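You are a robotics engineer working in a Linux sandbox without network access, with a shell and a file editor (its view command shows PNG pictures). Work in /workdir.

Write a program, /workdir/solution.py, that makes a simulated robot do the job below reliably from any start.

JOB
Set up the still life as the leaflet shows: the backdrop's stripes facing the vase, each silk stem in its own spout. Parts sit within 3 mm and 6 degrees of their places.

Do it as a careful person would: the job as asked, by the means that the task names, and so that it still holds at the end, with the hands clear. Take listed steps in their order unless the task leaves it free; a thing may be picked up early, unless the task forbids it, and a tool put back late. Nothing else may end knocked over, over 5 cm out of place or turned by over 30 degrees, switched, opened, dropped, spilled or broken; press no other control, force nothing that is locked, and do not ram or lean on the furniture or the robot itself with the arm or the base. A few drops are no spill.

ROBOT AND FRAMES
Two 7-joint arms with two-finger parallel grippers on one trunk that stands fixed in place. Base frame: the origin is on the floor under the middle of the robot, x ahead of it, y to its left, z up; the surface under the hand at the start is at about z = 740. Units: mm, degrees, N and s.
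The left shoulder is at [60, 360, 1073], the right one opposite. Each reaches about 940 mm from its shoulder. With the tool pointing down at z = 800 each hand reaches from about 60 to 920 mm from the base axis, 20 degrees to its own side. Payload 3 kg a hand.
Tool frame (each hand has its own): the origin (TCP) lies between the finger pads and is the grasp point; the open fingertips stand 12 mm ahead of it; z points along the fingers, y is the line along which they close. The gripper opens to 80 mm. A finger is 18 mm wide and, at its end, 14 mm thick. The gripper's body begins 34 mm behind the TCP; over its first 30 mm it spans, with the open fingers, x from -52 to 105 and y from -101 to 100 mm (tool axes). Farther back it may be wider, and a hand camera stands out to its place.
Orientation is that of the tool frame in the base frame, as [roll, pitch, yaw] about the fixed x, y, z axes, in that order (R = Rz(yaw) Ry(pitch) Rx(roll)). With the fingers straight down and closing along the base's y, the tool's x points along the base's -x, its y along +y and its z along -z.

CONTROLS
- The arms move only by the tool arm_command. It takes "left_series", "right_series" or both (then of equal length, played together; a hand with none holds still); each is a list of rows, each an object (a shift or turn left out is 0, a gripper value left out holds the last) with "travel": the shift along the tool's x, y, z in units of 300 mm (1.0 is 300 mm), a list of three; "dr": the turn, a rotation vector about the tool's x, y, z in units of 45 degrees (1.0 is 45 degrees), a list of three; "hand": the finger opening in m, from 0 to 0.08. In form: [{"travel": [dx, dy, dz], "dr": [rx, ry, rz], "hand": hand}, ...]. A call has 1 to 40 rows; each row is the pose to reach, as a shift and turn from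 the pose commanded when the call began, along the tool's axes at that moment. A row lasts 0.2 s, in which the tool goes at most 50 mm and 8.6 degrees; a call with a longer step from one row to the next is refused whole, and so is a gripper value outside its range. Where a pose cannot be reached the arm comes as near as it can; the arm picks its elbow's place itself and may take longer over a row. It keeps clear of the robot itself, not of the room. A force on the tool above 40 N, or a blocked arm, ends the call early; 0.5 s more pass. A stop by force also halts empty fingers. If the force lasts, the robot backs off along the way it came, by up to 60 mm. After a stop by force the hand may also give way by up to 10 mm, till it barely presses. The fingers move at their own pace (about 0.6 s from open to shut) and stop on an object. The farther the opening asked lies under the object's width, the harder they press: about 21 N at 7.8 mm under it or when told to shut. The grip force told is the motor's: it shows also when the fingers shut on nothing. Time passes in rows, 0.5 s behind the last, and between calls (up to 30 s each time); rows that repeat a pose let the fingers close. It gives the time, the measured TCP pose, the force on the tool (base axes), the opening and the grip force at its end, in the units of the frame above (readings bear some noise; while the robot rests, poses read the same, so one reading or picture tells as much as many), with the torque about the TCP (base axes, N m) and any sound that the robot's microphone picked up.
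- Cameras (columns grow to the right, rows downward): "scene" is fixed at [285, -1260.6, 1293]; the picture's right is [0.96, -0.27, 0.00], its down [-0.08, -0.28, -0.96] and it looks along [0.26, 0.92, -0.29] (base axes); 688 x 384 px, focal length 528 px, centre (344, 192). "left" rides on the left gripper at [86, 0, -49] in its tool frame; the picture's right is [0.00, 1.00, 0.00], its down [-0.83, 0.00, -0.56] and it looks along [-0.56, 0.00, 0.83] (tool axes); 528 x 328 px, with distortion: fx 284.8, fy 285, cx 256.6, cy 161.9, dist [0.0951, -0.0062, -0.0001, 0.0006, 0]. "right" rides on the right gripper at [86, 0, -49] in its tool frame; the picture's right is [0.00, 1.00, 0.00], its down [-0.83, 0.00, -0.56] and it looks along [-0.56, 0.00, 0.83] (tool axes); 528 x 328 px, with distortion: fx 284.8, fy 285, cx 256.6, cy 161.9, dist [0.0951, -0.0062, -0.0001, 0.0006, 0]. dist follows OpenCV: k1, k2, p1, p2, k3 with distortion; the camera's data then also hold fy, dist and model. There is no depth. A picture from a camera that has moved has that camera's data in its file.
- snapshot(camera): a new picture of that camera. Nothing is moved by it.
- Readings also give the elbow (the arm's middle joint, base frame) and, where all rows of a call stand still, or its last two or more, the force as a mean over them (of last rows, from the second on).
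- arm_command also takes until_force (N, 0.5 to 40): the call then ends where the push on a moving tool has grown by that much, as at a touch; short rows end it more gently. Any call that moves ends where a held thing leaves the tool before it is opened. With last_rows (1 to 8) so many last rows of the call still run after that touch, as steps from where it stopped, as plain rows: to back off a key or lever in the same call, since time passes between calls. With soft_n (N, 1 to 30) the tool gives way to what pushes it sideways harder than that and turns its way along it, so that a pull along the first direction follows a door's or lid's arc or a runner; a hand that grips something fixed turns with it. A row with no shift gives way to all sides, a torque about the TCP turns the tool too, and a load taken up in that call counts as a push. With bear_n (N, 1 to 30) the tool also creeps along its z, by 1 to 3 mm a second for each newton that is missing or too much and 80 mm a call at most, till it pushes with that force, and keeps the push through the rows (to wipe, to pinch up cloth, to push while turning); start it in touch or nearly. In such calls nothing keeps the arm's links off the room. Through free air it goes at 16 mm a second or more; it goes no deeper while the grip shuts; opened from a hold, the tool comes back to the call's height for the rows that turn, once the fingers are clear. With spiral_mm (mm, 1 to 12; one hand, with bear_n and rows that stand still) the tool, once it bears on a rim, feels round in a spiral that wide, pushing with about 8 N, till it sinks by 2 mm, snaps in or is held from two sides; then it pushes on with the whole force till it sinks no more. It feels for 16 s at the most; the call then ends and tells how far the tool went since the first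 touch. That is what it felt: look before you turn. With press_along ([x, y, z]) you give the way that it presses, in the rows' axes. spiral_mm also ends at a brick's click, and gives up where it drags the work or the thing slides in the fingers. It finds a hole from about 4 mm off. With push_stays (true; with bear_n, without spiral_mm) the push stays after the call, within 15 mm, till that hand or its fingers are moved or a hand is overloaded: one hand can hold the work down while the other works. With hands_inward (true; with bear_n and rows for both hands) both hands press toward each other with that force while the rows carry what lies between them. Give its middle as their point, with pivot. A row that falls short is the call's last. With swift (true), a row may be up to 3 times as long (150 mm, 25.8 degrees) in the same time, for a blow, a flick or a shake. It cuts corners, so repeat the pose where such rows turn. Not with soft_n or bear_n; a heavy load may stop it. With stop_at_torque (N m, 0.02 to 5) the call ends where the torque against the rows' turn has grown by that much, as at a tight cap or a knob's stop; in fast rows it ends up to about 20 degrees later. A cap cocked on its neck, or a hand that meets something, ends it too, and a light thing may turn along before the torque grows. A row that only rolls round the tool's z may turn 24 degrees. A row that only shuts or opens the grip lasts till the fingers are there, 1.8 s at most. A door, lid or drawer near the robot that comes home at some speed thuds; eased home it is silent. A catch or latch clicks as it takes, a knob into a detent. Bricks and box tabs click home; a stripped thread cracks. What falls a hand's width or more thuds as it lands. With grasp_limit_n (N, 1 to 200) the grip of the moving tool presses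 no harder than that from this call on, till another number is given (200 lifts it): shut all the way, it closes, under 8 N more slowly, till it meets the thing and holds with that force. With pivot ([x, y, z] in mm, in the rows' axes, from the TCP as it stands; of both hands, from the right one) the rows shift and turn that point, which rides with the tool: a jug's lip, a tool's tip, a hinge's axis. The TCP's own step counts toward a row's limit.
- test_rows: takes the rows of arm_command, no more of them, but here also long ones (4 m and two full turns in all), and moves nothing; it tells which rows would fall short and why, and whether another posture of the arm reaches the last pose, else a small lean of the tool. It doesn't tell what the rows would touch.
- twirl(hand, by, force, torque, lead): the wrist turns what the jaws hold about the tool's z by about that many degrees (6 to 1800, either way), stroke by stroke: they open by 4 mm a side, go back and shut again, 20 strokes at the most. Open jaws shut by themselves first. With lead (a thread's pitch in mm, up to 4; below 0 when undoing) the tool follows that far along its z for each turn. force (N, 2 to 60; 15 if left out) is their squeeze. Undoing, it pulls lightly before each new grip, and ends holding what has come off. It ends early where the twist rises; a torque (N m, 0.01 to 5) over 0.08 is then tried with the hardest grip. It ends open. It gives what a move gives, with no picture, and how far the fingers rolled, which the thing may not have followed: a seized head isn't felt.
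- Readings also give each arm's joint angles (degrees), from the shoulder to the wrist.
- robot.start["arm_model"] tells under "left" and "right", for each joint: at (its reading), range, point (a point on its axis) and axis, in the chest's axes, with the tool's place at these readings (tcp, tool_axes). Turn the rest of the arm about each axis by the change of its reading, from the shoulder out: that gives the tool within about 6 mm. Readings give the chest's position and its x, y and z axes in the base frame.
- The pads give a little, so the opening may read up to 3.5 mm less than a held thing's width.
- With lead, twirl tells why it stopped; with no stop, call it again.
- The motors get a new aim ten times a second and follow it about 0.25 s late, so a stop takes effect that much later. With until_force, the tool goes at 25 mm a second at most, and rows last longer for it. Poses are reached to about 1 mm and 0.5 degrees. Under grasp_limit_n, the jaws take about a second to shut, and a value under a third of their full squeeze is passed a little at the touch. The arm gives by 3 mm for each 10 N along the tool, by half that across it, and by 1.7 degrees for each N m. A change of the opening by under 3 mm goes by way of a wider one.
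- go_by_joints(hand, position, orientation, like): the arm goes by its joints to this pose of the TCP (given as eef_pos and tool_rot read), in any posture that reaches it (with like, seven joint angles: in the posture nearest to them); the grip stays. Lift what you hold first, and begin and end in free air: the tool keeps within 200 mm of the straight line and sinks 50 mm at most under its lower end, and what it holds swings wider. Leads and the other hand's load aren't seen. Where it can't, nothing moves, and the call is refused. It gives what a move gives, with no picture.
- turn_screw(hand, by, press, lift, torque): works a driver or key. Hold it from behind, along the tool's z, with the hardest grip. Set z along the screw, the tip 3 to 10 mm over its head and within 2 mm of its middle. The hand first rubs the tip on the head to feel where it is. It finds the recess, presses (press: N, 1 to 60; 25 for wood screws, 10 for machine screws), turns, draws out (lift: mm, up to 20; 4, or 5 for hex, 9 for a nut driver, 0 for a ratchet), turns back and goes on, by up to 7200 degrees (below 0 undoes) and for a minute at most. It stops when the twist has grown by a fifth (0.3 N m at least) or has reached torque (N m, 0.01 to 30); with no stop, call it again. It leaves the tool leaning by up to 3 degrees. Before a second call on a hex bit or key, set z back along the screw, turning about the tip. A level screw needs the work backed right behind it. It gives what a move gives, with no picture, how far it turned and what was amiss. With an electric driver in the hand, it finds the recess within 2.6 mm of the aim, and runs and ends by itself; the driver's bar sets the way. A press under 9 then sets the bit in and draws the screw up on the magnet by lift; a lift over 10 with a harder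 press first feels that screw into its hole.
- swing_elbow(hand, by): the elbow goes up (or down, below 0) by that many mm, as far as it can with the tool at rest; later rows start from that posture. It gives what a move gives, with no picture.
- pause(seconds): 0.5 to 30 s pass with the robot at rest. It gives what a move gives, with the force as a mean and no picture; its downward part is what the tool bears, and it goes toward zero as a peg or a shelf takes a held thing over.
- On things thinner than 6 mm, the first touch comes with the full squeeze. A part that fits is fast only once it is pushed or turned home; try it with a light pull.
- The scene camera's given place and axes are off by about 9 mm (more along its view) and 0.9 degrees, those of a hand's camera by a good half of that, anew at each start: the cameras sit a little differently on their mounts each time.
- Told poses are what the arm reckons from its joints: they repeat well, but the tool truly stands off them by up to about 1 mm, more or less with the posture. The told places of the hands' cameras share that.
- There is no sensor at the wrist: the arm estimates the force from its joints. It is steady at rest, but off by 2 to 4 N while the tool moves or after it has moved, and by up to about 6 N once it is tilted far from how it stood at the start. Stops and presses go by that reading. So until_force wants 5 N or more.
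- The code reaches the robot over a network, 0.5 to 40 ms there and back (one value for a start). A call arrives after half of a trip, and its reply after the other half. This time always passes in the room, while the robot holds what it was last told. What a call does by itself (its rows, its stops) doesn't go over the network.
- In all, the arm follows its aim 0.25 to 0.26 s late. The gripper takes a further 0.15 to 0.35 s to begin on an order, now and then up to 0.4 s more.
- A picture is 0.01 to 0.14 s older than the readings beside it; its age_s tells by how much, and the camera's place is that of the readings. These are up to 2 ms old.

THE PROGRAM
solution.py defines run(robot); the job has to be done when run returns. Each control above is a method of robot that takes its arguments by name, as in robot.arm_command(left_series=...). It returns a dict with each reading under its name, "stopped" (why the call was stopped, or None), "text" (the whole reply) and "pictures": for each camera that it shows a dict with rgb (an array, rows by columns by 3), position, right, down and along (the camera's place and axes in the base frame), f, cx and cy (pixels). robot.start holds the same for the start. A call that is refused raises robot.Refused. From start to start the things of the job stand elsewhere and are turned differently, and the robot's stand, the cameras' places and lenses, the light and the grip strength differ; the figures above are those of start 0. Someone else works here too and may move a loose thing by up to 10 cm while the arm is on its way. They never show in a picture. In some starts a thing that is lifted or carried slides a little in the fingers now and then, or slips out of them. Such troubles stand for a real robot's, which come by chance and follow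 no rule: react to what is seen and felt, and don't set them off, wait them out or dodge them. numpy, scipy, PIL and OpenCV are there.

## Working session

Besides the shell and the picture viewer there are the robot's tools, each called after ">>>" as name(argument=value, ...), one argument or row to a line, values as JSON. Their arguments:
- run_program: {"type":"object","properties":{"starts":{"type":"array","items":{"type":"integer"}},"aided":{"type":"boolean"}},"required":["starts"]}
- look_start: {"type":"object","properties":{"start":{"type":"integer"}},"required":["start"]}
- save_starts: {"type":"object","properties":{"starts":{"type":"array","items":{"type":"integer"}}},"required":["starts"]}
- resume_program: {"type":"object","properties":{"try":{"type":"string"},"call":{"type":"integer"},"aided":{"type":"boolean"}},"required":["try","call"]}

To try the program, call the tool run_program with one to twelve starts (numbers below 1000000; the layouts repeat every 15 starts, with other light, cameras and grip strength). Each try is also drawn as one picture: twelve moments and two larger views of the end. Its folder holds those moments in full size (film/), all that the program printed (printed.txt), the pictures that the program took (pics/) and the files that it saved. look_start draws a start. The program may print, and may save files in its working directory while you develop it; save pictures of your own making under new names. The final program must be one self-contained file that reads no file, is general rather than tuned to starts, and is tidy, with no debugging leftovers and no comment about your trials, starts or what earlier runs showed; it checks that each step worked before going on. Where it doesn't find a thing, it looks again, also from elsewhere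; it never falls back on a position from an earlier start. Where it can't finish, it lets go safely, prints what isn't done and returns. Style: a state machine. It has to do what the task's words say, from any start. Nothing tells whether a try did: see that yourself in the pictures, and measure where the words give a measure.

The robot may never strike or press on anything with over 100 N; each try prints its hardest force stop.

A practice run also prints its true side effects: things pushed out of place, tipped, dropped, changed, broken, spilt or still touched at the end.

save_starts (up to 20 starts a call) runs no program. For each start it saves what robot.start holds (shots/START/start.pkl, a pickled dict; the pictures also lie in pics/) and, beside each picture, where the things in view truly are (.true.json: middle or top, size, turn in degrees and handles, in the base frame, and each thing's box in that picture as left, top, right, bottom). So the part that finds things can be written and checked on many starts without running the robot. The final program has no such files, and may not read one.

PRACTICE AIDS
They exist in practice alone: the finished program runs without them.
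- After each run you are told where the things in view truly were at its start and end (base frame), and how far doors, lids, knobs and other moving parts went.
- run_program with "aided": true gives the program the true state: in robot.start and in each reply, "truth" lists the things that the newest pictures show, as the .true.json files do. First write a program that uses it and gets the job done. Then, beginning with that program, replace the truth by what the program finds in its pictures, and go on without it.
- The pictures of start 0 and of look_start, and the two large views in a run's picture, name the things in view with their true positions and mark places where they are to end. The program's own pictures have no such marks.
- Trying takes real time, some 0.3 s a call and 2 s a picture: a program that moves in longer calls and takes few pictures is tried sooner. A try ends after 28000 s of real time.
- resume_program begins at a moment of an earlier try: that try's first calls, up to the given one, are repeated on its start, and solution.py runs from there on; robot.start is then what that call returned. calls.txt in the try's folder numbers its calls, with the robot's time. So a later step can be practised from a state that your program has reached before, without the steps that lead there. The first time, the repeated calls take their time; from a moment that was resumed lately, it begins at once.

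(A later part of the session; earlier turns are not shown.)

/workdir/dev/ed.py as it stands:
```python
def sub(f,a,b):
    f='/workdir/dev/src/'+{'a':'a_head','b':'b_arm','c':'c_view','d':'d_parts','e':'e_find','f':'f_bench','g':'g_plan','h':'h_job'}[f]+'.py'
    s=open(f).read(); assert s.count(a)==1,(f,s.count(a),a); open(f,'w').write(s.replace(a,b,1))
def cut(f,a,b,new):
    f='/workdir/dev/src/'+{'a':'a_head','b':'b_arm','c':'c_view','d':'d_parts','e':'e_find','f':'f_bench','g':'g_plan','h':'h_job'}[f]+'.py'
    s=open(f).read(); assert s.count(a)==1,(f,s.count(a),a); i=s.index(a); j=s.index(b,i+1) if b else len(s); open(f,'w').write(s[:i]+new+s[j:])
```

```bash
cd /workdir/dev; cat src/h_job.py; cat xlog.py; cat /tmp/e7.py
```

```text
# ---------------------------------------------------------------- the job

class Job(Planner):
    """The state machine. Each state is a method that does one step, checks it and returns the next state."""

    MOST_MOVES, MOST_SEARCHES, MOST_TROUBLES = 14, 9, 40

    def __init__(self, robot):
        super().__init__(robot)
        self.robot = robot
        self.calibrated, self.reviewed = [], False
        self.move, self.holding, self.way_back = None, False, []
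        self.views, self.hints = [], []
        self.moves = self.searches = self.troubles = self.entries = 0

    def run(self):
        state = self.survey
        while state:
            try:
                state = state()
            except (Trouble, self.robot.Refused) as why:
                print(f"{state.__name__}: {why}")
                self.troubles += 1
                state = self.recover if self.troubles < self.MOST_TROUBLES else self.finish

    # ------------------------------------------------ finding and choosing

    def survey(self):
        if self.stage is None:
            self.find_stage()
        for arm in self.arms.values():
            if arm.name not in self.calibrated:
                self.views += self.calibrate(arm)
                self.calibrated.append(arm.name)
        return self.search

    def search(self):
        """Looks for the parts whose places are unknown: where there is a hint of one, else all over the table."""
        missing = [name for name in PARTS if name not in self.places]
        self.searches += 1
        if self.hints:
            spot = self.hints.pop(0)
            self.views += self.look_round(self.nearest_arm(spot), spot[None], 300, count=3)
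            self.identify(missing, self.views)
        else:
            self.searching = True
            views = self.overview(20 * (self.searches > 1))
            self.views = self.views[-20:] + views
            self.identify(missing, self.views)
            if any(name not in self.places for name in STEMS):
                self.hints = green_spots(views, self.stage, self.places)
        return self.choose

    def choose(self):
        """Takes the leaflet's next step, or what has to be done to make way for it."""
        missing = [name for name in PARTS if name not in self.places]
        if missing and self.searches < self.MOST_SEARCHES:
            return self.search
        self.searching, self.views, self.hints, self.move = False, [], [], None
        name = next((name for name in PARTS if not self.is_seated(name)), None)
        if name is None:
            return self.finish if self.reviewed else self.review
        self.moves += 1
        if name in missing or self.moves > self.MOST_MOVES:
            return self.finish
        self.move = self.next_move(name)
        return self.inspect_part

    def inspect_part(self):
        """Measures the part from close by and plans again for the place found."""
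        name, arm = self.move.name, self.move.arm
        self.views = self.inspect(name, arm)
        if not self.views:
            return self.lose(name)
        if self.is_seated(name):
            return self.choose
        move = self.plan(name, self.move.to_seat, [arm])
        if move is None or self.move.to_seat and any(self.plan(other, False) for other in self.in_the_way(name)):
            return self.choose
        self.move = move
        return self.fetch

    def lose(self, name, hint=None):
        """Forgets where a part is, and begins to search round that place."""
        print(f"the {name} is not where it should be")
        for arm in self.arms.values():
            self.park(arm)
        T = self.places.pop(name, None)
        spot = hint if T is None else apply(T, PARTS[name].middle)
        self.move, self.views, self.searches, self.searching = None, [], 0, True
        self.hints = [np.r_[spot[:2], STAGE_HEIGHT + 10]]
        return self.search

    # ------------------------------------------------ taking and carrying

    def fetch(self):
        """Brings the hand before the part and has a last look at it."""
        move, arm = self.move, self.move.arm
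        self.park(self.other(arm))
        arm.grip(move.grip.opening)
        self.travel(arm, move.posture, move.pick_path(move.start)[0])
        view, shape = self.clear_of_stems([self.look(arm)], move.name)[0], self.shape_of(move.name)
        told = view.T
        seen = refit(move.part, move.start, self.views + [view], 1.5, shape)
        met = [] if seen is None else edges_met(shape or move.part.shape, seen, view)
        if sum(met) < 5 + 0.25 * len(met):
            return self.lose(move.name)
        seen = told @ inv(view.T) @ seen
        if isinstance(move.part, Leaf):
            seen = min((seen @ twin for twin in move.part.twins), key=lambda T: gap(T, move.start)[1])
        move.start = self.places[move.name] = seen
        return self.grasp

    def travel(self, arm, posture, T):
        """Goes to a pose; a load stays low and over the board."""
        bounds = apply(self.stage, [(-150, -330, 0), (120, 330, 230)]) if self.holding else None
        route = arm.route(posture, self.space(arm), bounds)
        if route is None:
            raise Trouble(f"the {arm.name} arm finds no free way")
        arm.travel(route, T)

    def grasp(self):
        move, arm, grip = self.move, self.move.arm, self.move.grip
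        at = move.start @ move.hold
        self.tried[move.name].append(at)
        shifts = np.linspace(-2, 2, 9)
        outside = self.space(without=move.name).hand_room([at @ pose(s * Y) for s in shifts], finger_balls(grip.opening))
        aside = pose(shifts[np.argmax(np.minimum(outside, 3.3 - abs(shifts)) - 0.1 * abs(shifts))] * Y)
        _, ready, at, lifted = (T @ aside for T in move.pick_path(move.start))
        self.way_back = [ready]
        arm.slide(ready, ready @ pose(15 * Z), speed=80, hold=2)
        if arm.slide(arm.aiming_at(at), speed=25, hold=2, until_force=7):
            if gap(arm.T, at)[0] > 3:
                raise Trouble(f"the hand meets something on its way to the {move.name}")
            arm.slide(arm.T @ pose(-0.8 * Z), speed=10)
        if not grip.width[0] < arm.grip(grip.squeeze) < grip.width[1]:
            raise Trouble(f"the fingers read {arm.opening} mm on the {move.name}")
        move.hold, self.holding, self.entries = inv(self.places.pop(move.name)) @ arm.T @ inv(aside), True, 0
        arm.load = move.part.balls_at(inv(move.hold))
        move.taken_at, self.way_back = at, [lifted]
        self.carry_along(lifted, speed=50)
        move.lifted_posture, self.way_back = arm.q, []
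        return self.carry

    def still_held(self):
        return self.move.grip.width[0] < self.move.arm.opening < self.move.grip.width[1]

    def carry_along(self, *poses, **options):
        stopped = self.move.arm.slide(*poses, **options)
        if stopped or not self.still_held():
            raise Trouble(f"the {self.move.name} does not come along: {stopped}")

    def carry(self):
        move, arm = self.move, self.move.arm
        self.park(self.other(arm))
        move.to_seat = move.to_seat and self.aim_at_goal(move)
        if not move.to_seat and not self.aim_at_goal(move):
            move.goal, move.posture = move.taken_at @ inv(move.hold), move.lifted_posture
        self.travel(arm, move.posture, move.place_path(move.goal)[0])
        if not self.still_held():
            raise Trouble(f"the {move.name} has slipped out")
        return self.align if move.to_seat else self.lay_down

    def lay_down(self):
        move, arm = self.move, self.move.arm
        arrival, over, at, _ = move.place_path(move.goal)
        self.way_back = [arrival]
        if arm.slide(over, at, speed=25, hold=2, until_force=6):
            arm.slide(shifted(arm.T, 0.7 * Z), speed=10)
        self.release()
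        return self.choose if self.inspect(move.name, arm) else self.lose(move.name)

    def release(self):
        move, arm = self.move, self.move.arm
        self.places[move.name], self.holding, arm.load = move.held, False, NOTHING
        self.way_back = [arm.T @ pose(-50 * Z)]
        arm.grip(arm.opening + 3.2 * np.sign(move.grip.opening - arm.opening))
        arm.grip(move.grip.opening)
        if arm.slide(*self.way_back, speed=50):
            raise Trouble(f"the hand does not come clear of the {move.name}")
        self.way_back = []

    # ------------------------------------------------ seating

    def agree(self, name, views, loose=0.0):
        """Corrects the views so that all show the stage, or for a stem the lid, at one place; returns those that do."""
        base, shape, T = ("lid", PARTS["lid"].shape, self.base_of(name)) if name in STEMS else ("stage", STAGE, self.stage)
        loose, views = loose * (name in STEMS), self.clear_of_stems(views, name)
        T, _ = fit(shape, T, views, (loose, loose, 0, 0, 0, loose), wobble=1.2)
        views = [view for view in views if edges_met(shape, T, view).sum() > 35]
        if not views:
            raise Trouble(f"the {base} is not to be seen at its place")
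        if loose:
            self.places[base] = T
        return views

    def measure_hold(self, views):
        move = self.move
        T = refit(move.part, move.held, views, 3, wobble=0)
        if T is None or len(views) < 2:
            raise Trouble(f"the {move.name} is not to be made out in the hand")
        T = min((T @ twin for twin in move.part.twins), key=lambda T: gap(T, move.held)[1])
        move.hold = inv(move.part.believed(T, move.held)) @ move.arm.T
        move.arm.load = move.part.balls_at(inv(move.hold))
        seats = self.goals(move.name, True)[0]
        if not len(seats):
            raise Trouble(f"the {move.part.base} has left its place")
        move.goal = min(seats, key=lambda seat: gap(seat, move.goal)[1])

    def align(self):
        """The other hand's camera watches from two sides while the part is brought in line over its seat."""
        move, arm, watcher = self.move, self.move.arm, self.other(self.move.arm)
        path = move.place_path(move.goal)
        postures = arm.trace(arm.q, [arm.T, *path])
        sweep = np.concatenate([arm.body(q) for q in ([arm.q] if postures is None else postures)])
        arm.settle()
        first = self.watch(watcher, apply(move.goal, move.part.foot), *move.part.watching,
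                           along=move.goal[:3, 2] if move.name in STEMS else None, space=Space(self.space().blocks, sweep))
        first = self.agree(move.name, first + [self.look(arm)], 1.0)
        self.measure_hold(first)
        first_tool = arm.T
        if not np.isfinite(crowding(self.space(), (move.goal @ move.hold)[None], move.grip.opening)[0]):
            move.to_seat = False
            return self.carry
        self.way_back = [path[0]]
        for _ in range(4):
            self.carry_along(arm.aiming_at(move.place_path(move.goal)[1]), speed=20, hold=3, until_force=7)
            carried = [view.carried(arm.T @ inv(first_tool)) for view in first]
            self.measure_hold(self.agree(move.name, [self.look(watcher), self.look(arm)]) + carried[:1])
            distance, turned = gap(move.held, move.goal @ move.part.entry[0])
            if distance < 1.6 and turned < 1.5:
                return self.insert
        raise Trouble(f"the {move.name} does not come in line")

    def insert(self):
        """Leads the part in step by step; where it catches, it is drawn back and tried a little to the side."""
        move, arm, part = self.move, self.move.arm, self.move.part
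        self.way_back = [move.goal @ part.entry[0] @ move.hold] + self.way_back
        for start, end in zip(part.entry, part.entry[1:]):
            goal = move.goal
            for nudge in [None, *part.nudges]:
                move.goal = goal if nudge is None else goal @ pose(nudge)
                before, after = (arm.aiming_at(move.goal @ step @ move.hold) for step in (start, end))
                if nudge is not None:
                    self.carry_along(before, speed=15, hold=2)
                stopped = arm.slide(before, after, speed=9, hold=2, until_force=part.push)
                if not self.still_held():
                    raise Trouble(f"the {move.name} has slipped out")
                if not stopped or end is part.entry[-1] and gap(arm.T, after)[0] < part.slack:
                    break
            else:
                raise Trouble(f"the {move.name} does not go in")
        self.release()
        return self.check

    def check(self):
        """Looks whether the part has stayed in its seat."""
        move, watcher = self.move, self.other(self.move.arm)
        views = [self.look(move.arm)]
        self.park(move.arm)
        views += self.watch(watcher, apply(move.goal, move.part.foot), *move.part.watching,
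                            along=move.goal[:3, 2] if move.name in STEMS else None)
        T = refit(move.part, self.places[move.name], self.agree(move.name, views), 2, move.part.sunk_shape, wobble=0)
        if T is None:
            return self.lose(move.name)
        self.places[move.name] = T
        if self.is_seated(move.name):
            self.moves = self.searches = 0
            self.leeway[move.name] *= 1.4
        else:
            self.leeway[move.name] *= 1.12
        return self.choose

    def review(self):
        """A last look at the whole from either side; what has left its seat is taken up again."""
        self.reviewed, views = True, []
        for arm in self.arms.values():
            self.park(self.other(arm))
            views += self.watch(arm, apply(self.stage, lattice((-22, -70, 70), (-22, 70, 210), 70)), 270, 15)
        for name, part in PARTS.items():
            T = refit(part, self.places[name], self.agree(name, views), 1, part.sunk_shape, wobble=0)
            if T is None:
                return self.lose(name)
            self.places[name] = T
        return self.choose

    # ------------------------------------------------ when something has gone wrong, and the end

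    def recover(self):
        """Draws back, and goes on from what the fingers and the pictures tell."""
        if len(self.calibrated) < 2:
            return self.survey
        move, way_back, self.way_back = self.move, self.way_back, []
        if move is None:
            return self.choose
        arm = move.arm
        lost = self.holding and not self.still_held()
        if lost:
            self.holding, arm.load = False, NOTHING
        if way_back and not self.holding:
            arm.grip(move.grip.opening)
        if way_back:
            arm.slide(*way_back, speed=30)
        if lost:
            return self.lose(move.name, apply(move.held, move.part.middle))
        if self.holding:
            self.entries += 1
            self.failures[move.name, arm.name] += move.to_seat and self.entries == 3
            move.to_seat &= self.entries < 3
            return self.carry if self.entries < 8 else self.finish
        return self.choose

    def let_go(self):
        """Lowers the part till it rests on something, and leaves it there."""
        arm = self.move.arm
        for _ in range(4):
            if arm.slide(shifted(arm.aim, -100 * Z), speed=25, until_force=6):
                break
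        self.release()

    def finish(self):
        for arm in self.arms.values():
            try:
                if self.holding:
                    self.let_go()
                self.park(arm)
            except (Trouble, self.robot.Refused) as why:
                print(why)
        undone = [name for name in PARTS if self.stage is None or not self.is_seated(name)]
        print("Not in place: " + ", ".join(undone) if undone else "The still life is set up.")


def run(robot):
    Job(robot).run()


import pickle,time,os,traceback
np.set_printoptions(suppress=True,precision=2,linewidth=200)
_T0=time.time(); FITS=[]; TRUTH={}; JOB=[None]; NAMES={id(STAGE):'stage',id(LEAFLET):'leaflet'}; NV=[0]
for _n,_p in PARTS.items(): NAMES[id(_p.sunk_shape)]=_n+"_seated"; NAMES[id(getattr(_p,"mouth",0))]="mouth"; NAMES[id(_p.shape)]=_n
def _d(*a): print('  .',*a,file=DBG); DBG.flush()
DBG=open('debug.txt','w')
_print=print
def print(*a,**k):
    _print(*a,**k)
    if 'file' not in k: _print('!!',*a,file=DBG)
def _rel(T):
    j=JOB[0]; T=T if j.stage is None else inv(j.stage)@T
    return f'{T[:3,3].round(1)} z{T[:3,2].round(3)} y{T[:3,1].round(2)}'
def slim(v):
    d=dict(v.__dict__); d['channels']={}; d['raw']=v.raw.astype(np.uint8); d['open_to']=v.open_to.astype(np.float16); return d
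_look=Arm.look
def _l(self,*a):
    v=_look(self,*a); v.hand=self.name; v.tool=self.T; v.n=NV[0]; NV[0]+=1
    pickle.dump(slim(v),open(f'v{v.n:03}.pkl','wb'))
    s=v.T[:3,2]; _d(f'view {v.n} {self.name} az{np.degrees(np.arctan2(s[1],s[0])):.0f} el{-np.degrees(np.arcsin(s[2])):.0f} eye',(v.eye-(0 if JOB[0].stage is None else JOB[0].stage[:3,3])).round())
    return v
Arm.look=_l
_fit=fit
def fit(shape,T,views,spread,*a,**k):
    before=[v.T for v in views]; r=_fit(shape,T,views,spread,*a,**k); nm=NAMES.get(id(shape),'rod')
    FITS.append(dict(name=nm,T0=T,T=r[0],share=r[1],views=[v.n for v in views],before=before,after=[v.T for v in views],white=[v.white for v in views],state=STATE[0]))
    if STATE[0] not in('survey','search'):
        _d(f'fit#{len(FITS)-1} {nm} v{[v.n for v in views]} sh{r[1]:.2f} met{[int(edges_met(shape,r[0],v).sum()) for v in views]} d{(inv(T)@r[0])[:3,3].round(1)} r{rotvec(inv(T)@r[0]).round(1)}',_rel(r[0]))
    return r
STATE=['']; CALLS=[0]; LAST=[0]
class Spy:
    def __init__(s,r): s.r=r; s.Refused=r.Refused; s.start=r.start
    def __getattr__(s,n):
        f=getattr(s.r,n)
        def g(**k):
            CALLS[0]+=1; time_cpu=min(30,time.process_time()-LAST[0])
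            try: r=f(**k)
            except s.Refused as e: _d('REFUSED',n,str(e)[:150]); raise
            LAST[0]=time.process_time()
            for t in r.get('truth') or []: TRUTH[t['name']]=t
            if n=='arm_command':
                h='left' if 'left_series' in k else 'right'
                _d(f'#{CALLS[0]} cmd {h} rows{len(k[h+"_series"])} op{r[h+"_opening"]} F{r[h+"_contact_force"]} M{r[h+"_wrist_torque"]}',r.get('stopped') or '',r.get('sound') or '')
            elif n=='go_by_joints':
                a=JOB[0].arms[k['hand']]; q0,t0=a.q,a.readings['time']; a.note(r); extra=r['time']-t0-(time_cpu)-.7-abs(a.q-q0).max()/43; err=abs(a.q-k['like']).max()
                if len(a.load) or err>6 or extra>1.5 or r.get('stopped') or r.get('sound'):
                    _d(f'#{CALLS[0]} swing {k["hand"]} to',apply(inv(JOB[0].stage)@a.T,a.load[:,:3].mean(0)).round() if len(a.load) else '',f'err{err:.0f} extra{extra:+.1f}','DETOUR' if extra>1.0 or err>10 else '',f'op{a.opening}',r.get('stopped') or '',r.get('sound') or '')
            elif r.get('stopped') or r.get('sound'): _d(f'#{CALLS[0]}',n,r.get('stopped'),r.get('sound'))
            return r
        return g
def _wrap(n):
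    f=getattr(Job,n)
    def g(self):
        STATE[0]=n; m=self.move
        _print(f'{n} #{CALLS[0]} t{self.readings["time"]:.0f} r{time.time()-_T0:.0f} cpu{time.process_time():.0f}',f'{m.name} {m.arm.name} {"seat" if m.to_seat else "ASIDE"} c{m.cost:.0f} o{m.grip.opening} hold{m.hold[:3,3].round(1)} z{m.hold[:3,2].round(2)}' if m and n in('inspect_part','fetch','carry','insert') else '',file=DBG)
        if n=='choose':
            for k,T in self.places.items():
                if SEEN.get(k) is not T and (k not in SEEN or gap(SEEN[k],T)[0]>1): _d('place',k,_rel(T),'SEATED' if self.is_seated(k) else '',np.round(PARTS[k].misfit(T,self.seat_of(k)),1) if self.seat_of(k) is not None else '')
                if SEEN.get(k) is not T and (k not in SEEN or gap(SEEN[k],T)[0]>1):
                    for nm,t in TRUTH.items():
                        if k in nm and not any(w in nm for w in ('holder','rack')) and not (k=='vase' and 'lid' in nm): _d('   true',nm,(np.array(t['centre'])-self.stage[:3,3]).round(1),t.get('yaw'),t.get('tilt'))
                SEEN[k]=T
        if n in('choose','finish'): pickle.dump(dict(fits=FITS,stage=self.stage,leaflet=self.leaflet,places=self.places),open('fits.pkl','wb'))
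        if n=='choose': pickle.dump(dict(stage=self.stage,leaflet=self.leaflet,places=self.places,tried=self.tried,leeway=self.leeway,arms={h:(a.mount,a.white,a.home,a.aim) for h,a in self.arms.items()},model=self.robot.start['arm_model']),open(f'state{CALLS[0]:03}.pkl','wb'))
        return f(self)
    g.__name__=n; setattr(Job,n,g)
SEEN={}
for _n in 'survey search choose inspect_part fetch grasp carry lay_down align insert check review recover finish'.split(): _wrap(_n)
def run(robot):
    st=None
    if os.path.exists('/workdir/dev/resume.txt') and 'arm_model' not in robot.start:
        st=pickle.load(open(open('/workdir/dev/resume.txt').read().strip(),'rb')); robot.start['arm_model']=st['model']
    j=JOB[0]=Job(Spy(robot))
    if st:
        j.stage,j.leaflet,j.places,j.tried=st['stage'],st['leaflet'],st['places'],st['tried']; j.calibrated=list(HANDS); j.leeway=st.get('leeway',j.leeway)
        for h,a in j.arms.items(): a.mount,a.white,a.home,a.aim=st['arms'][h]
        j.survey=j.choose
    try: j.run()
    except Exception: print(traceback.format_exc())
    pickle.dump(dict(fits=FITS,stage=j.stage,leaflet=j.leaflet,places=j.places),open('fits.pkl','wb'))
    _print('stage',j.stage[:3,3],'calls',CALLS[0],'real',round(time.time()-_T0))
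import sys; sys.path.insert(0,'/workdir/dev')
from ed import *
sub('d','''    def misfit(self, T, seat):
        return gap(T @ pose(self.middle), seat @ pose(self.middle))
''','''    def believed(self, seen, reckoned):
        """Across the card, the fingers tell as much as the pictures."""
        return seen @ pose(0.6 * apply(inv(seen) @ reckoned, 228 * Z) * X)

    def misfit(self, T, seat):
        """The slot holds its foot, so its lean tells best how far its middle is off."""
        off = inv(seat) @ T
        return max(norm(off[:3, 3] * [0.4, 0.5, 1]), abs(off[0, :3] @ self.middle)), gap(T, seat)[1]
''')
sub('d','(0, 0, 8, 0), (0.5, 0, -0.7, 0))]','(0, 0, 8, 0), (0, 0, -1.5, 0))]')
sub('d','''    It enters the slot corner first, and ends against the slot's back wall, which keeps it upright.
''','''    It enters the slot corner first. The slot has play, so it has to be left balanced on its edge.
''')
sub('h','move.hold = inv(move.part.believed(T, move.held)) @ move.arm.T','move.hold = inv(move.part.believed(T, move.arm.T @ inv(move.reckoned))) @ move.arm.T')
sub('h','''        move.taken_at, self.way_back = at, [lifted]''','''        move.taken_at, move.reckoned, self.way_back = at, move.hold, [lifted]''')
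sub('g','self.taken_at = self.lifted_posture = None','self.taken_at = self.reckoned = self.lifted_posture = None')
sub('h','''        arm.grip(arm.opening + 3.2 * np.sign(move.grip.opening - arm.opening))
        arm.grip(move.grip.opening)
''','''        for by in (3.2, 6.5):
            arm.grip(move.width + by * np.sign(move.grip.opening - move.width))
        arm.grip(move.grip.opening)
''')
```

```bash
cd /workdir/dev; cat lg; for r in ../runs/027_*; do echo "== $r"; grep -n '^!!' $r/debug.txt | cut -c1-130 | grep -v Traceback | head -12; done
```

```text
#!/bin/bash
# lg RUN from-pattern lines [width]
awk -v p="$2" '$0~p{f=1} f' /workdir/runs/*$1/debug.txt | grep -v 'fit#.* rod ' | sed 's/  */ /g; s/\[ /[/g; s/ \]/]/g; s/stopped in row/STOP row/; s/the force on the tool changed by as much as was asked.*//' | head -$3 | cut -c1-${4:-130}
== ../runs/027_start240
== ../runs/027_start241
529:!! the vase is not where it should be
668:!! Not in place: vase, lid, rose, daisy, poppy, sprig, fern
== ../runs/027_start242
142:!! the vase is not where it should be
455:!! the sprig is not where it should be
610:!! the fern is not where it should be
704:!! Not in place: fern
== ../runs/027_start243
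345:!! carry: the left arm was stopped on its way: stopped (left hand): the held thing left the tool; the commanded pose is now th
347:!! the poppy is not where it should be
510:!! the fern is not where it should be
576:!! insert: the fern does not go in
593:!! align: the lid is not to be seen at its place
634:!! align: the fern does not come in line
647:!! the fern is not where it should be
673:!! the vase is not where it should be
767:!! Not in place: vase, lid, rose, daisy, poppy, sprig, fern
== ../runs/027_start244
298:!! carry: the left arm was stopped on its way: stopped (left hand): the held thing left the tool; the commanded pose is now th
300:!! the poppy is not where it should be
460:!! the vase is not where it should be
556:!! Not in place: vase, lid, rose, daisy, poppy, sprig, fern
== ../runs/027_start245
480:!! the vase is not where it should be
574:!! Not in place: vase, lid, rose, daisy, poppy, sprig, fern
== ../runs/027_start246
408:!! align: the sprig does not come in line
449:!! align: the sprig does not come in line
490:!! align: the sprig does not come in line
575:!! align: the sprig does not come in line
715:!! The still life is set up.
== ../runs/027_start247
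175:!! the vase is not where it should be
385:!! align: the daisy does not come in line
421:!! align: the daisy does not come in line
638:!! the vase is not where it should be
733:!! Not in place: vase, lid, rose, daisy, poppy, sprig, fern
== ../runs/027_start248
53:!! grasp: the hand meets something on its way to the lid
== ../runs/027_start250
433:!! align: the sprig does not come in line
523:!! align: the lid is not to be seen at its place
532:!! align: the lid is not to be seen at its place
539:!! align: the lid is not to be seen at its place
== ../runs/027_start252
== ../runs/027_start254
```

```bash
cd /workdir/dev; grep -n -B6 -A3 -i 'force\b.*40\|above 40\|overload' ../runs/027_start246/debug.txt | cut -c1-220 | head -50; grep -n 'cmd.*[a-z] [a-z]* [a-z]* ' ../runs/027_start246/debug.txt | grep -v 'M\[[^]]*\] *$' | cut -c1-260 | head
```

```text
248-  . view 68 left az30 el49 eye [-302.  -52.   80.]
249-  . fit#71 daisy v[66, 67, 68] sh0.86 met[131, 136, 83] d[-0.2  0.3 -0. ] r[ 0.  -0.1 -0. ] [-248.4  -39.9  -25.3] z[0.54 0.81 0.22] y[-0.75  0.58 -0.3 ]
250-  . fit#72 daisy v[66, 67, 68] sh0.88 met[131, 136, 90] d[-0.6  0.  -0.2] r[ 0.  -0.1  0. ] [-248.7  -40.   -24.7] z[0.54 0.81 0.23] y[-0.75  0.58 -0.3 ]
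251-grasp #269 t413 r552 cpu35 
252-  . #270 cmd left rows4 op10.7 F[0.6, 1.9, -0.6] M[-0.49, -0.22, 0.1]  
253-  . #271 cmd left rows9 op10.7 F[-0.2, -0.7, -0.4] M[-0.15, -0.16, 0.08]  
254:  . #272 cmd left rows5 op4.4 F[-0.7, 1.3, 0.2] M[-0.35, -0.22, 0.14] stopped in row 1 (left hand): the force on the tool passed its limit at 40 N (the readings are from after the stop); the commanded pose is now the
255-  . #273 cmd left rows6 op4.7 F[0.6, 3.2, -0.2] M[-0.38, -0.09, -0.01]  
256-carry #273 t420 r559 cpu35 daisy left seat c110 o11 hold[-9.8  1.6 52.4] z[ 0.98  0.01 -0.17]
257-  . #274 swing left to [-94.  52. 232.] err1 extra+0.1  op4.7  
254:  . #272 cmd left rows5 op4.4 F[-0.7, 1.3, 0.2] M[-0.35, -0.22, 0.14] stopped in row 1 (left hand): the force on the tool passed its limit at 40 N (the readings are from after the stop); the commanded pose is now the measured one 
```

```bash
cd /workdir/dev; sed -n 128,150p ../runs/027_start242/debug.txt | cut -c1-190; echo ...; grep -n 'true.*vase' ../runs/027_start242/debug.txt | cut -c1-120; echo; sed -n 160,180p ../runs/027_start247/debug.txt | cut -c1-190;  grep -n 'true.*vase' ../runs/027_start247/debug.txt | cut -c1-120
```

```text
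  . view 41 right az10 el25 eye [-212.  -47.  213.]
  . fit#43 stage v[39, 40, 41] sh0.80 met[89, 220, 217] d[-0.  0.  0.] r[-0. -0. -0.] [-0.  0.  0.] z[-0.  0.  1.] y[ 0.  1. -0.]
  . fit#44 backdrop v[39, 40, 41] sh0.67 met[0, 167, 122] d[-0.2 -0.7 -0. ] r[-0.4 -0.1  0.5] [57.6 -0.5 -0.3] z[-0.    0.01  1.  ] y[-0.01  1.   -0.01]
choose #160 t254 r348 cpu21 
inspect_part #160 t254 r348 cpu21 vase right seat c64 o12 hold[ 0.  0. 84.] z[-0. -0. -1.]
  . view 42 right az-25 el40 eye [-112. -227.  193.]
  . view 43 right az50 el40 eye [ -74. -397.  194.]
  . fit#45 vase v[42, 43] sh0.82 met[240, 213] d[ 1.  -0.5  1.5] r[-1.5 -1.2 -0.6] [  13.4 -288.   -16.5] z[-0.01 -0.01  1.  ] y[-1.    0.04 -0.01]
  . fit#46 mouth v[42, 43] sh0.93 met[86, 92] d[ 0.   0.2 -0. ] r[0.  0.  0.1] [  12.8 -288.5  -16.5] z[0. 0. 1.] y[-1.    0.04  0.  ]
fetch #166 t263 r362 cpu21 vase right seat c64 o12 hold[ 0.  0. 84.] z[-0. -0. -1.]
  . #167 cmd right rows5 op12.0 F[0.0, 0.0, 2.0] M[-0.08, 0.25, 0.03]  
  . view 44 right az88 el56 eye [  14. -370.  171.]
  . fit#47 vase v[42, 43, 44] sh0.57 met[240, 215, 11] d[ 0.7 -0.8  0. ] r[-0.3 -0.3 -0.1] [  13.6 -287.8  -16.4] z[-0.01 -0.01  1.  ] y[-1.    0.04 -0.01]
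  . fit#48 mouth v[42, 43, 44] sh0.66 met[86, 93, 12] d[ 0.   0.1 -0.1] r[-0.   0.   0.1] [  13.  -288.3  -16.5] z[0. 0. 1.] y[-1.    0.03  0.  ]
!! the vase is not where it should be
search #171 t271 r373 cpu21 
choose #171 t271 r373 cpu21 
search #171 t271 r373 cpu21 
  . view 45 left az-29 el71 eye [-12. 379. 376.]
  . view 46 left az-49 el74 eye [-126.  512.  383.]
  . view 47 left az17 el72 eye [-204.  283.  379.]
  . view 48 left az-4 el73 eye [-296.  143.  381.]
  . view 49 left az-27 el52 eye [-85. 311. 313.]
...
28:  .    true flat vase [  13.6 -289.4   28.1] 178.0 0
157:  .    true flat vase [  -9.4 -195.4   28.1] -172.0 0
205:  .    true flat vase [-21.4   0.6  44.1] 91.0 0

  . fit#49 stage v[44, 45, 46] sh0.74 met[221, 188, 192] d[ 0. -0.  0.] r[ 0. -0. -0.] [ 0. -0.  0.] z[-0. -0.  1.] y[0. 1. 0.]
  . fit#50 backdrop v[44, 45, 46] sh0.73 met[0, 171, 104] d[-0.4  0.3  0. ] r[ 0.2  0.2 -0.1] [58.3  0.   0. ] z[ 0. -0.  1.] y[0. 1. 0.]
choose #184 t283 r386 cpu23 
  . place backdrop [58.3  0.   0. ] z[ 0. -0.  1.] y[0. 1. 0.] SEATED [0.9 0.3]
  .    true striped backdrop [ 58.8  -1.  125.4] -90.0 0
inspect_part #184 t283 r386 cpu23 vase right seat c62 o12 hold[ 0.  0. 84.] z[-0. -0. -1.]
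  . view 47 right az25 el40 eye [-280. -121.  188.]
  . view 48 right az-50 el60 eye [-207.   12.  230.]
  . fit#51 vase v[47, 48] sh0.74 met[185, 202] d[ 0.8 -2.   1.6] r[0.1 0.3 0.3] [-146.8  -61.8  -16.9] z[0.01 0.02 1.  ] y[-0.98  0.21  0.  ]
  . fit#52 mouth v[47, 48] sh0.96 met[89, 96] d[-0.1  0.   0.2] r[ 0.   0.  -0.1] [-146.2  -60.2  -16.8] z[0. 0. 1.] y[-0.98  0.21  0.  ]
fetch #191 t294 r399 cpu24 vase right seat c62 o12 hold[ 0.  0. 84.] z[-0. -0. -1.]
  . #192 cmd right rows5 op12.5 F[0.5, -1.5, 1.3] M[0.16, 0.08, -0.04]  
  . view 49 right az78 el56 eye [-165. -143.  167.]
  . fit#53 vase v[47, 48, 49] sh0.51 met[168, 210, 16] d[-0.8 -0.2 -0.6] r[0.1 0.6 0.1] [-146.2  -61.1  -17.4] z[0.   0.01 1.  ] y[-0.98  0.21  0.  ]
  . fit#54 mouth v[47, 48, 49] sh0.70 met[89, 96, 17] d[-0.   0.   0.1] r[ 0.   0.  -0.2] [-145.9  -60.2  -17.3] z[0. 0. 1.] y[-0.98  0.21  0.  ]
!! the vase is not where it should be
search #196 t303 r408 cpu24 
choose #196 t303 r408 cpu24 
search #196 t303 r408 cpu24 
  . view 50 left az-25 el68 eye [-39. 440. 371.]
  . view 51 left az-39 el76 eye [-95. 450. 387.]
28:  .    true flat vase [-146.2  -61.    28.4] 168.0 0
190:  .    true flat vase [-130.2    2.    28.4] 168.0 0
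237:  .    true flat vase [-21.2  -1.   44.4] 90.0 0
```

```bash
cd /workdir/dev; sed -n 425,456p ../runs/027_start242/debug.txt | grep -v ' rod ' | cut -c1-200; grep -n 'true.*sprig\|place sprig' ../runs/027_start242/debug.txt | cut -c1-150
```

```text
  . #464 cmd right rows9 op11.3 F[-0.3, -0.9, 1.0] M[-0.23, 0.06, 0.35]  
  . #465 cmd right rows5 op4.4 F[0.8, -1.1, 1.7] M[-0.26, 0.29, 0.43]  
  . #466 cmd right rows6 op4.4 F[0.5, -0.5, 1.4] M[-0.06, 0.08, 0.46]  
carry #466 t707 r878 cpu47 sprig right seat c142 o11 hold[-1.3 -2.9 64.9] z[ 0.39  0.83 -0.4 ]
  . #467 swing right to [-142.  160.  154.] err0 extra+0.2  op4.4  
  . #468 swing right to [-132.  -77.  149.] err0 extra+0.9  op4.4  
  . #469 swing right to [ -76. -101.  151.] err0 extra+0.1  op4.4  
  . #470 swing right to [ -47. -179.  196.] err2 extra+0.1  op4.4  
  . #471 swing right to [ -18. -108.  209.] err1 extra+0.9  op4.4  
align #471 t716 r888 cpu48 
  . view 118 left az-20 el10 eye [-204.   11.  168.]
  . view 119 left az-59 el38 eye [-97.  80. 261.]
  . view 120 right az78 el24 eye [ -22. -170.  266.]
  . fit#121 lid v[118, 119, 120] sh0.60 met[123, 53, 0] d[-0.2 -0.3  0. ] r[-0.  -0.  -0.1] [-21.2   0.8  80.5] z[0. 0. 1.] y[-0.03  1.   -0.  ]
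  . fit#122 sprig v[118, 119] sh0.75 met[136, 53] d[ 0.2 -0.7  1.8] r[-0.8  0.1 -1.8] [-18.8 -63.3 146.7] z[ 0.02 -0.57  0.82] y[0.01 0.82 0.57]
  . fit#123 sprig v[118, 119] sh0.75 met[135, 53] d[ 0.1 -0.2  2. ] r[-0.1 -0.  -0.1] [-18.7 -63.4 146.6] z[ 0.02 -0.57  0.82] y[0.01 0.82 0.57]
carry #481 t730 r907 cpu50 sprig right ASIDE c142 o11 hold[-2.  -3.4 63.1] z[ 0.37  0.85 -0.38]
  . #484 swing right to [  47. -323.  435.] err0 extra+0.1  op4.2  
  . #485 swing right to [-181.  227.  364.] err1 extra+0.3  op4.4  
  . #486 swing right to [-112.  226.  124.] err2 extra+0.9  op4.4  
lay_down #486 t742 r920 cpu51 
  . #487 cmd right rows14 op4.4 F[-1.5, -2.3, -0.7] M[0.0, 0.0, 0.45] stopped in row 12 (right hand): the force on the tool changed by as much as was asked; the commanded pose now lies on the row's li
  . #488 cmd right rows1 op4.4 F[-0.9, -2.2, 0.2] M[-0.14, 0.11, 0.33]  
  . #489 cmd right rows5 op6.7 F[-0.3, -2.3, 1.0] M[-0.13, -0.07, 0.43]  
  . #490 cmd right rows5 op10.7 F[-0.5, -2.3, 1.2] M[-0.1, -0.07, 0.45]  
  . #491 cmd right rows6 op10.7 F[-0.1, -0.9, 1.5] M[-0.19, 0.16, 0.39]  
  . view 121 right az25 el20 eye [-271.  145.  124.]
  . view 122 right az100 el20 eye [-85.  49. 124.]
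  . fit#125 sprig_seated v[121, 122] sh0.31 met[47, 52] d[-0.9  1.5  0.2] r[1.7 0.8 3.4] [-108.7  225.9    1.7] z[-0.02 -0.    1.  ] y[-0.06  1.    0.  ]
!! the sprig is not where it should be
search #501 t768 r944 cpu51 
38:  . place sprig [-110.   225.1  -10.6] z[-0.02  0.    1.  ] y[0.01 1.   0.  ]  
39:  .    true silk leaf sprig [-111.4  223.6   66.1] -90.0 1
514:  . place sprig [-19.6 -25.4  99.8] z[-0.   -0.64  0.77] y[-0.05  0.77  0.64] SEATED [2.4 4.3]
515:  .    true silk leaf sprig [-18.4 -76.4 159.1] -87.0 40
```

```bash
cd /workdir/dev; sed -n 478,512p ../runs/027_start243/debug.txt | grep -v ' rod ' | sed 's/  */ /g; s/stopped in row/STOP row/; s/the force on the tool changed by as much as was asked.*//' | cut -c1-170; grep -n 'true.*fern\|place fern' ../runs/027_start243/debug.txt | cut -c1-150
```

```text
 . #506 cmd left rows4 op11.3 F[1.8, -1.1, -0.4] M[0.2, 0.13, -0.14] 
 . #507 cmd left rows10 op11.3 F[2.1, -2.0, -0.3] M[0.25, 0.17, -0.04] 
 . #508 cmd left rows5 op3.5 F[1.9, -2.0, 0.3] M[0.29, 0.19, -0.03] 
 . #509 cmd left rows6 op3.5 F[0.7, -1.6, -0.6] M[0.16, 0.04, -0.05] 
carry #509 t773 r909 cpu53 fern left seat c95 o11 hold[-2.1 2.3 65.5] z[ 0.52 -0.75 -0.41]
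 . #510 swing left to [-26. 112. 212.] err1 extra-0.0 op3.5 
align #510 t774 r910 cpu53 
 . view 123 right az30 el10 eye [-193. -44. 172.]
 . view 124 right az80 el22 eye [ -64. -168. 223.]
 . view 125 left az-69 el25 eye [-35. 164. 274.]
 . fit#129 lid v[123, 124, 125] sh0.75 met[87, 71, 2] d[ 0.2 -0.4 -0. ] r[ 0. -0. -0.5] [-23.1 0.6 80.5] z[0. 0. 1.] y[-0.01 1. -0. ]
 . fit#130 fern v[123, 124] sh0.60 met[131, 53] d[1.5 1.3 1.6] r[ 1.1 -0.1 0.6] [-22.9 64.8 146. ] z[-0.01 0.57 0.82] y[-0.02 0.82 -0.57]
 . fit#131 fern v[123, 124] sh0.59 met[130, 51] d[0.1 0.1 1. ] r[ 0. -0. 0.] [-22.9 64.9 146. ] z[-0.01 0.57 0.82] y[-0.02 0.82 -0.57]
 . #521 cmd left rows10 op3.5 F[1.9, -1.8, -0.1] M[0.21, 0.09, -0.13] 
 . view 126 right az80 el22 eye [ -63. -168. 223.]
 . view 127 left az-70 el25 eye [-34. 150. 252.]
 . fit#133 lid v[126, 127] sh0.62 met[65, 5] d[-0. -0. -0.] r[ 0. -0. -0.] [-23.1 0.6 80.5] z[0. 0. 1.] y[-0.01 1. -0. ]
 . fit#134 fern v[126, 123] sh0.55 met[37, 131] d[0.3 0.2 0.3] r[0.3 0. 0.8] [-23.5 48.6 125.8] z[-0.01 0.58 0.81] y[-0.03 0.81 -0.58]
 . fit#135 fern v[126, 123] sh0.55 met[37, 131] d[0. 0. 1.9] r[ 0. -0.1 -0.1] [-23.4 48.5 125.7] z[-0.01 0.58 0.81] y[-0.02 0.81 -0.58]
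insert #523 t792 r933 cpu55 fern left seat c95 o11 hold[-3.9 2. 64.1] z[ 0.5 -0.77 -0.39]
 . #524 cmd left rows23 op3.5 F[2.4, 0.3, 2.9] M[0.27, 0.09, -0.15] 
 . #525 cmd left rows5 op7.0 F[2.2, -2.5, 0.2] M[0.29, 0.05, -0.09] 
 . #526 cmd left rows5 op11.0 F[2.4, -2.5, 0.4] M[0.3, 0.05, -0.12] 
 . #527 cmd left rows6 op11.0 F[1.7, -1.9, -0.3] M[0.18, 0.04, -0.16] 
check #527 t802 r946 cpu55 
 . view 128 left az-70 el24 eye [-60. 174. 219.]
 . view 129 right az50 el22 eye [-140. -88. 207.]
 . view 130 right az-0 el10 eye [-219. 58. 169.]
 . fit#137 lid v[128, 129, 130] sh0.54 met[39, 72, 131] d[-0. -0. 0.] r[-0. -0. 0.] [-23.1 0.6 80.5] z[0. 0. 1.] y[-0.01 1. -0. ]
 . fit#138 fern_seated v[128, 129, 130] sh0.35 met[94, 43, 52] d[-2.5 1.1 -0.1] r[-1.5 -0.6 -3.3] [-25.6 29.9 98.9] z[-0.02 0.61 0.79] y[ 0.04 0.79 -0.61]
!! the fern is not where it should be
search #539 t822 r967 cpu57 
choose #539 t822 r968 cpu57 
38:  . place fern [ 10.9 225.4 -11.1] z[-0.01  0.    1.  ] y[-0.02  1.   -0.  ]  
39:  .    true silk fern [  9.6 224.4  66.8] -90.0 0
526:  . place fern [-25.6  26.3  99.2] z[-0.06  0.64  0.77] y[-0.4   0.69 -0.6 ]  [ 3.  23.8]
527:  .    true silk fern [-28.4  76.4 159.8] -93.0 40
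```

```bash
cd /workdir/dev; sed -n 508,540p ../runs/027_start250/debug.txt | grep -v ' rod ' | sed 's/  */ /g; s/stopped in row/STOP row/; s/the force on the tool changed by as much as was asked.*//' | cut -c1-170; sed -n 40,56p ../runs/027_start248/debug.txt | sed 's/  */ /g; s/stopped in row/STOP row/; s/the force on the tool changed by as much as was asked.*//' | cut -c1-170; grep -n 'true.*lid' ../runs/027_start248/debug.txt
```

```text
 . fit#145 lid v[130, 131] sh0.82 met[34, 42] d[ 0. -0. -0.] r[0. 0. 0.] [-22.2 -1.6 80.5] z[0. 0. 1.] y[-0.03 1. -0. ]
 . fit#146 sprig v[131, 125] sh0.68 met[40, 38] d[0.5 0.1 1.5] r[-0.1 -0.6 3.1] [-19.7 -49.8 126.3] z[ 0.01 -0.58 0.81] y[-0.08 0.81 0.58]
 . fit#147 sprig v[131, 125] sh0.67 met[40, 36] d[0.1 0. 1. ] r[ 0. -0.1 0.3] [-19.6 -49.8 126.3] z[ 0.01 -0.58 0.81] y[-0.08 0.81 0.58]
 . #514 cmd left rows7 op3.6 F[1.8, -4.4, 2.7] M[0.07, 0.06, 0.34] 
 . view 132 right az80 el11 eye [ -73. -348. 186.]
 . view 133 left az-8 el-18 eye [-99. -48. 107.]
 . fit#149 lid v[132, 133] sh0.71 met[42, 42] d[ 0. -0. -0.] r[0. 0. 0.] [-22.2 -1.6 80.5] z[0. 0. 1.] y[-0.03 1. -0. ]
 . fit#150 sprig v[132, 133, 125] sh0.53 met[38, 39, 33] d[ 0.1 -0. -0. ] r[ 0. -0. -2.1] [-20.4 -49. 125.2] z[ 0.01 -0.59 0.81] y[0.01 0.81 0.59]
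 . fit#151 sprig v[132, 133, 125] sh0.51 met[42, 38, 31] d[-0.3 -0. -1.9] r[ 0. 0.4 -2.2] [-20.8 -46.7 122. ] z[ 0.02 -0.59 0.81] y[0.05 0.81 0.59]
 . #517 cmd left rows7 op3.6 F[-0.6, -2.8, 1.4] M[0.02, -0.01, 0.06] 
 . view 134 right az80 el11 eye [ -73. -348. 186.]
 . view 135 left az-5 el-20 eye [-99. -54. 107.]
 . fit#153 lid v[134, 135] sh0.80 met[27, 34] d[ 0. -0. -0.] r[0. 0. 0.] [-22.2 -1.6 80.5] z[0. 0. 1.] y[-0.03 1. -0. ]
!! align: the lid is not to be seen at its place
recover #519 t774 r956 cpu57 
 . #520 cmd left rows5 op3.6 F[0.5, -3.8, 1.5] M[0.15, -0.06, 0.29] 
carry #520 t776 r958 cpu57 sprig left seat c77 o11 hold[-0.4 -0. 64.7] z[ 0.96 0.12 -0.25]
 . #522 swing left to [ -96. -131. 219.] err0 extra+0.2 op3.6 
 . #523 swing left to [ -20. -110. 209.] err1 extra+0.0 op3.6 
align #523 t782 r964 cpu57 
 . view 136 left az-5 el-21 eye [-98. -69. 127.]
 . fit#154 lid v[136] sh0.00 met[0] d[0. 0. 0.] r[0. 0. 0.] [-22.2 -1.6 80.5] z[0. 0. 1.] y[-0.03 1. -0. ]
!! align: the lid is not to be seen at its place
recover #525 t783 r968 cpu58 
carry #525 t783 r968 cpu58 sprig left seat c77 o11 hold[-0.4 -0. 64.7] z[ 0.96 0.12 -0.25]
 . #526 swing left to [ -19. -110. 210.] err1 extra+0.6 op3.6 
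align #526 t784 r968 cpu58 
 . view 137 left az-5 el-21 eye [-98. -69. 127.]
 . fit#155 lid v[137] sh0.00 met[0] d[0. 0. 0.] r[0. 0. 0.] [-22.2 -1.6 80.5] z[0. 0. 1.] y[-0.03 1. -0. ]
!! align: the lid is not to be seen at its place
recover #528 t785 r972 cpu59 
 . place fern [ 10.3 225.7 -12.4] z[-0.01 -0. 1. ] y[-0. 1. 0.] 
 . true silk fern [ 11.1 224.4 66.4] -90.0 0
inspect_part #65 t85 r105 cpu11 lid right ASIDE c125 o20 hold[ 0.1 -45.2 42.3] z[-0.61 -0.2 -0.76]
 . view 20 right az1 el41 eye [ 3. -95. 142.]
 . view 21 right az76 el40 eye [ 110. -242. 142.]
 . fit#21 lid v[20, 21] sh0.78 met[146, 136] d[0.5 0.2 0.3] r[ 0.3 0.2 -0.7] [132.1 -98.8 -20.3] z[0.45 0. 0.89] y[-0.02 -1. 0.01]
fetch #71 t102 r123 cpu12 lid right ASIDE c124 o20 hold[ 0.4 45.4 42.1] z[ 0.56 -0.19 -0.81]
 . #72 cmd right rows5 op19.9 F[0.5, 0.6, 1.5] M[-0.06, 0.03, -0.1] 
 . view 22 right az-119 el51 eye [208. 25. 112.]
 . fit#22 lid v[20, 21, 22] sh0.79 met[146, 136, 111] d[-0. -0.2 0.1] r[ 0.1 -0. 0.1] [132.2 -99. -20.2] z[0.45 0. 0.89] y[ 0.02 1. -0.01]
grasp #76 t110 r132 cpu12 
 . #77 cmd right rows4 op19.9 F[1.0, -0.4, 0.5] M[0.31, 0.08, 0.09] 
 . #78 cmd right rows9 op19.9 F[0.8, 1.3, -0.7] M[-0.16, 0.07, -0.05] STOP row 9 (right hand): 
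!! grasp: the hand meets something on its way to the lid
recover #78 t113 r136 cpu12 
 . #79 cmd right rows5 op19.9 F[0.3, 0.6, -0.4] M[-0.09, 0.07, -0.03] 
 . #80 cmd right rows8 op19.9 F[0.4, -0.2, -0.2] M[0.32, 0.11, -0.11] 
30:  .    true five spout lid [143.1 -98.6  -0.6] 89.0 27
59:  .    true five spout lid [ 141.1 -102.6   -0.6] 89.0 33
90:  .    true five spout lid [ -59.9 -278.6    7.4] -128.0 0
225:  .    true five spout lid [-20.9  -0.6 102.4] -90.0 0
399:  .    true five spout lid [-21.9   0.4 102.4] -90.0 0
```

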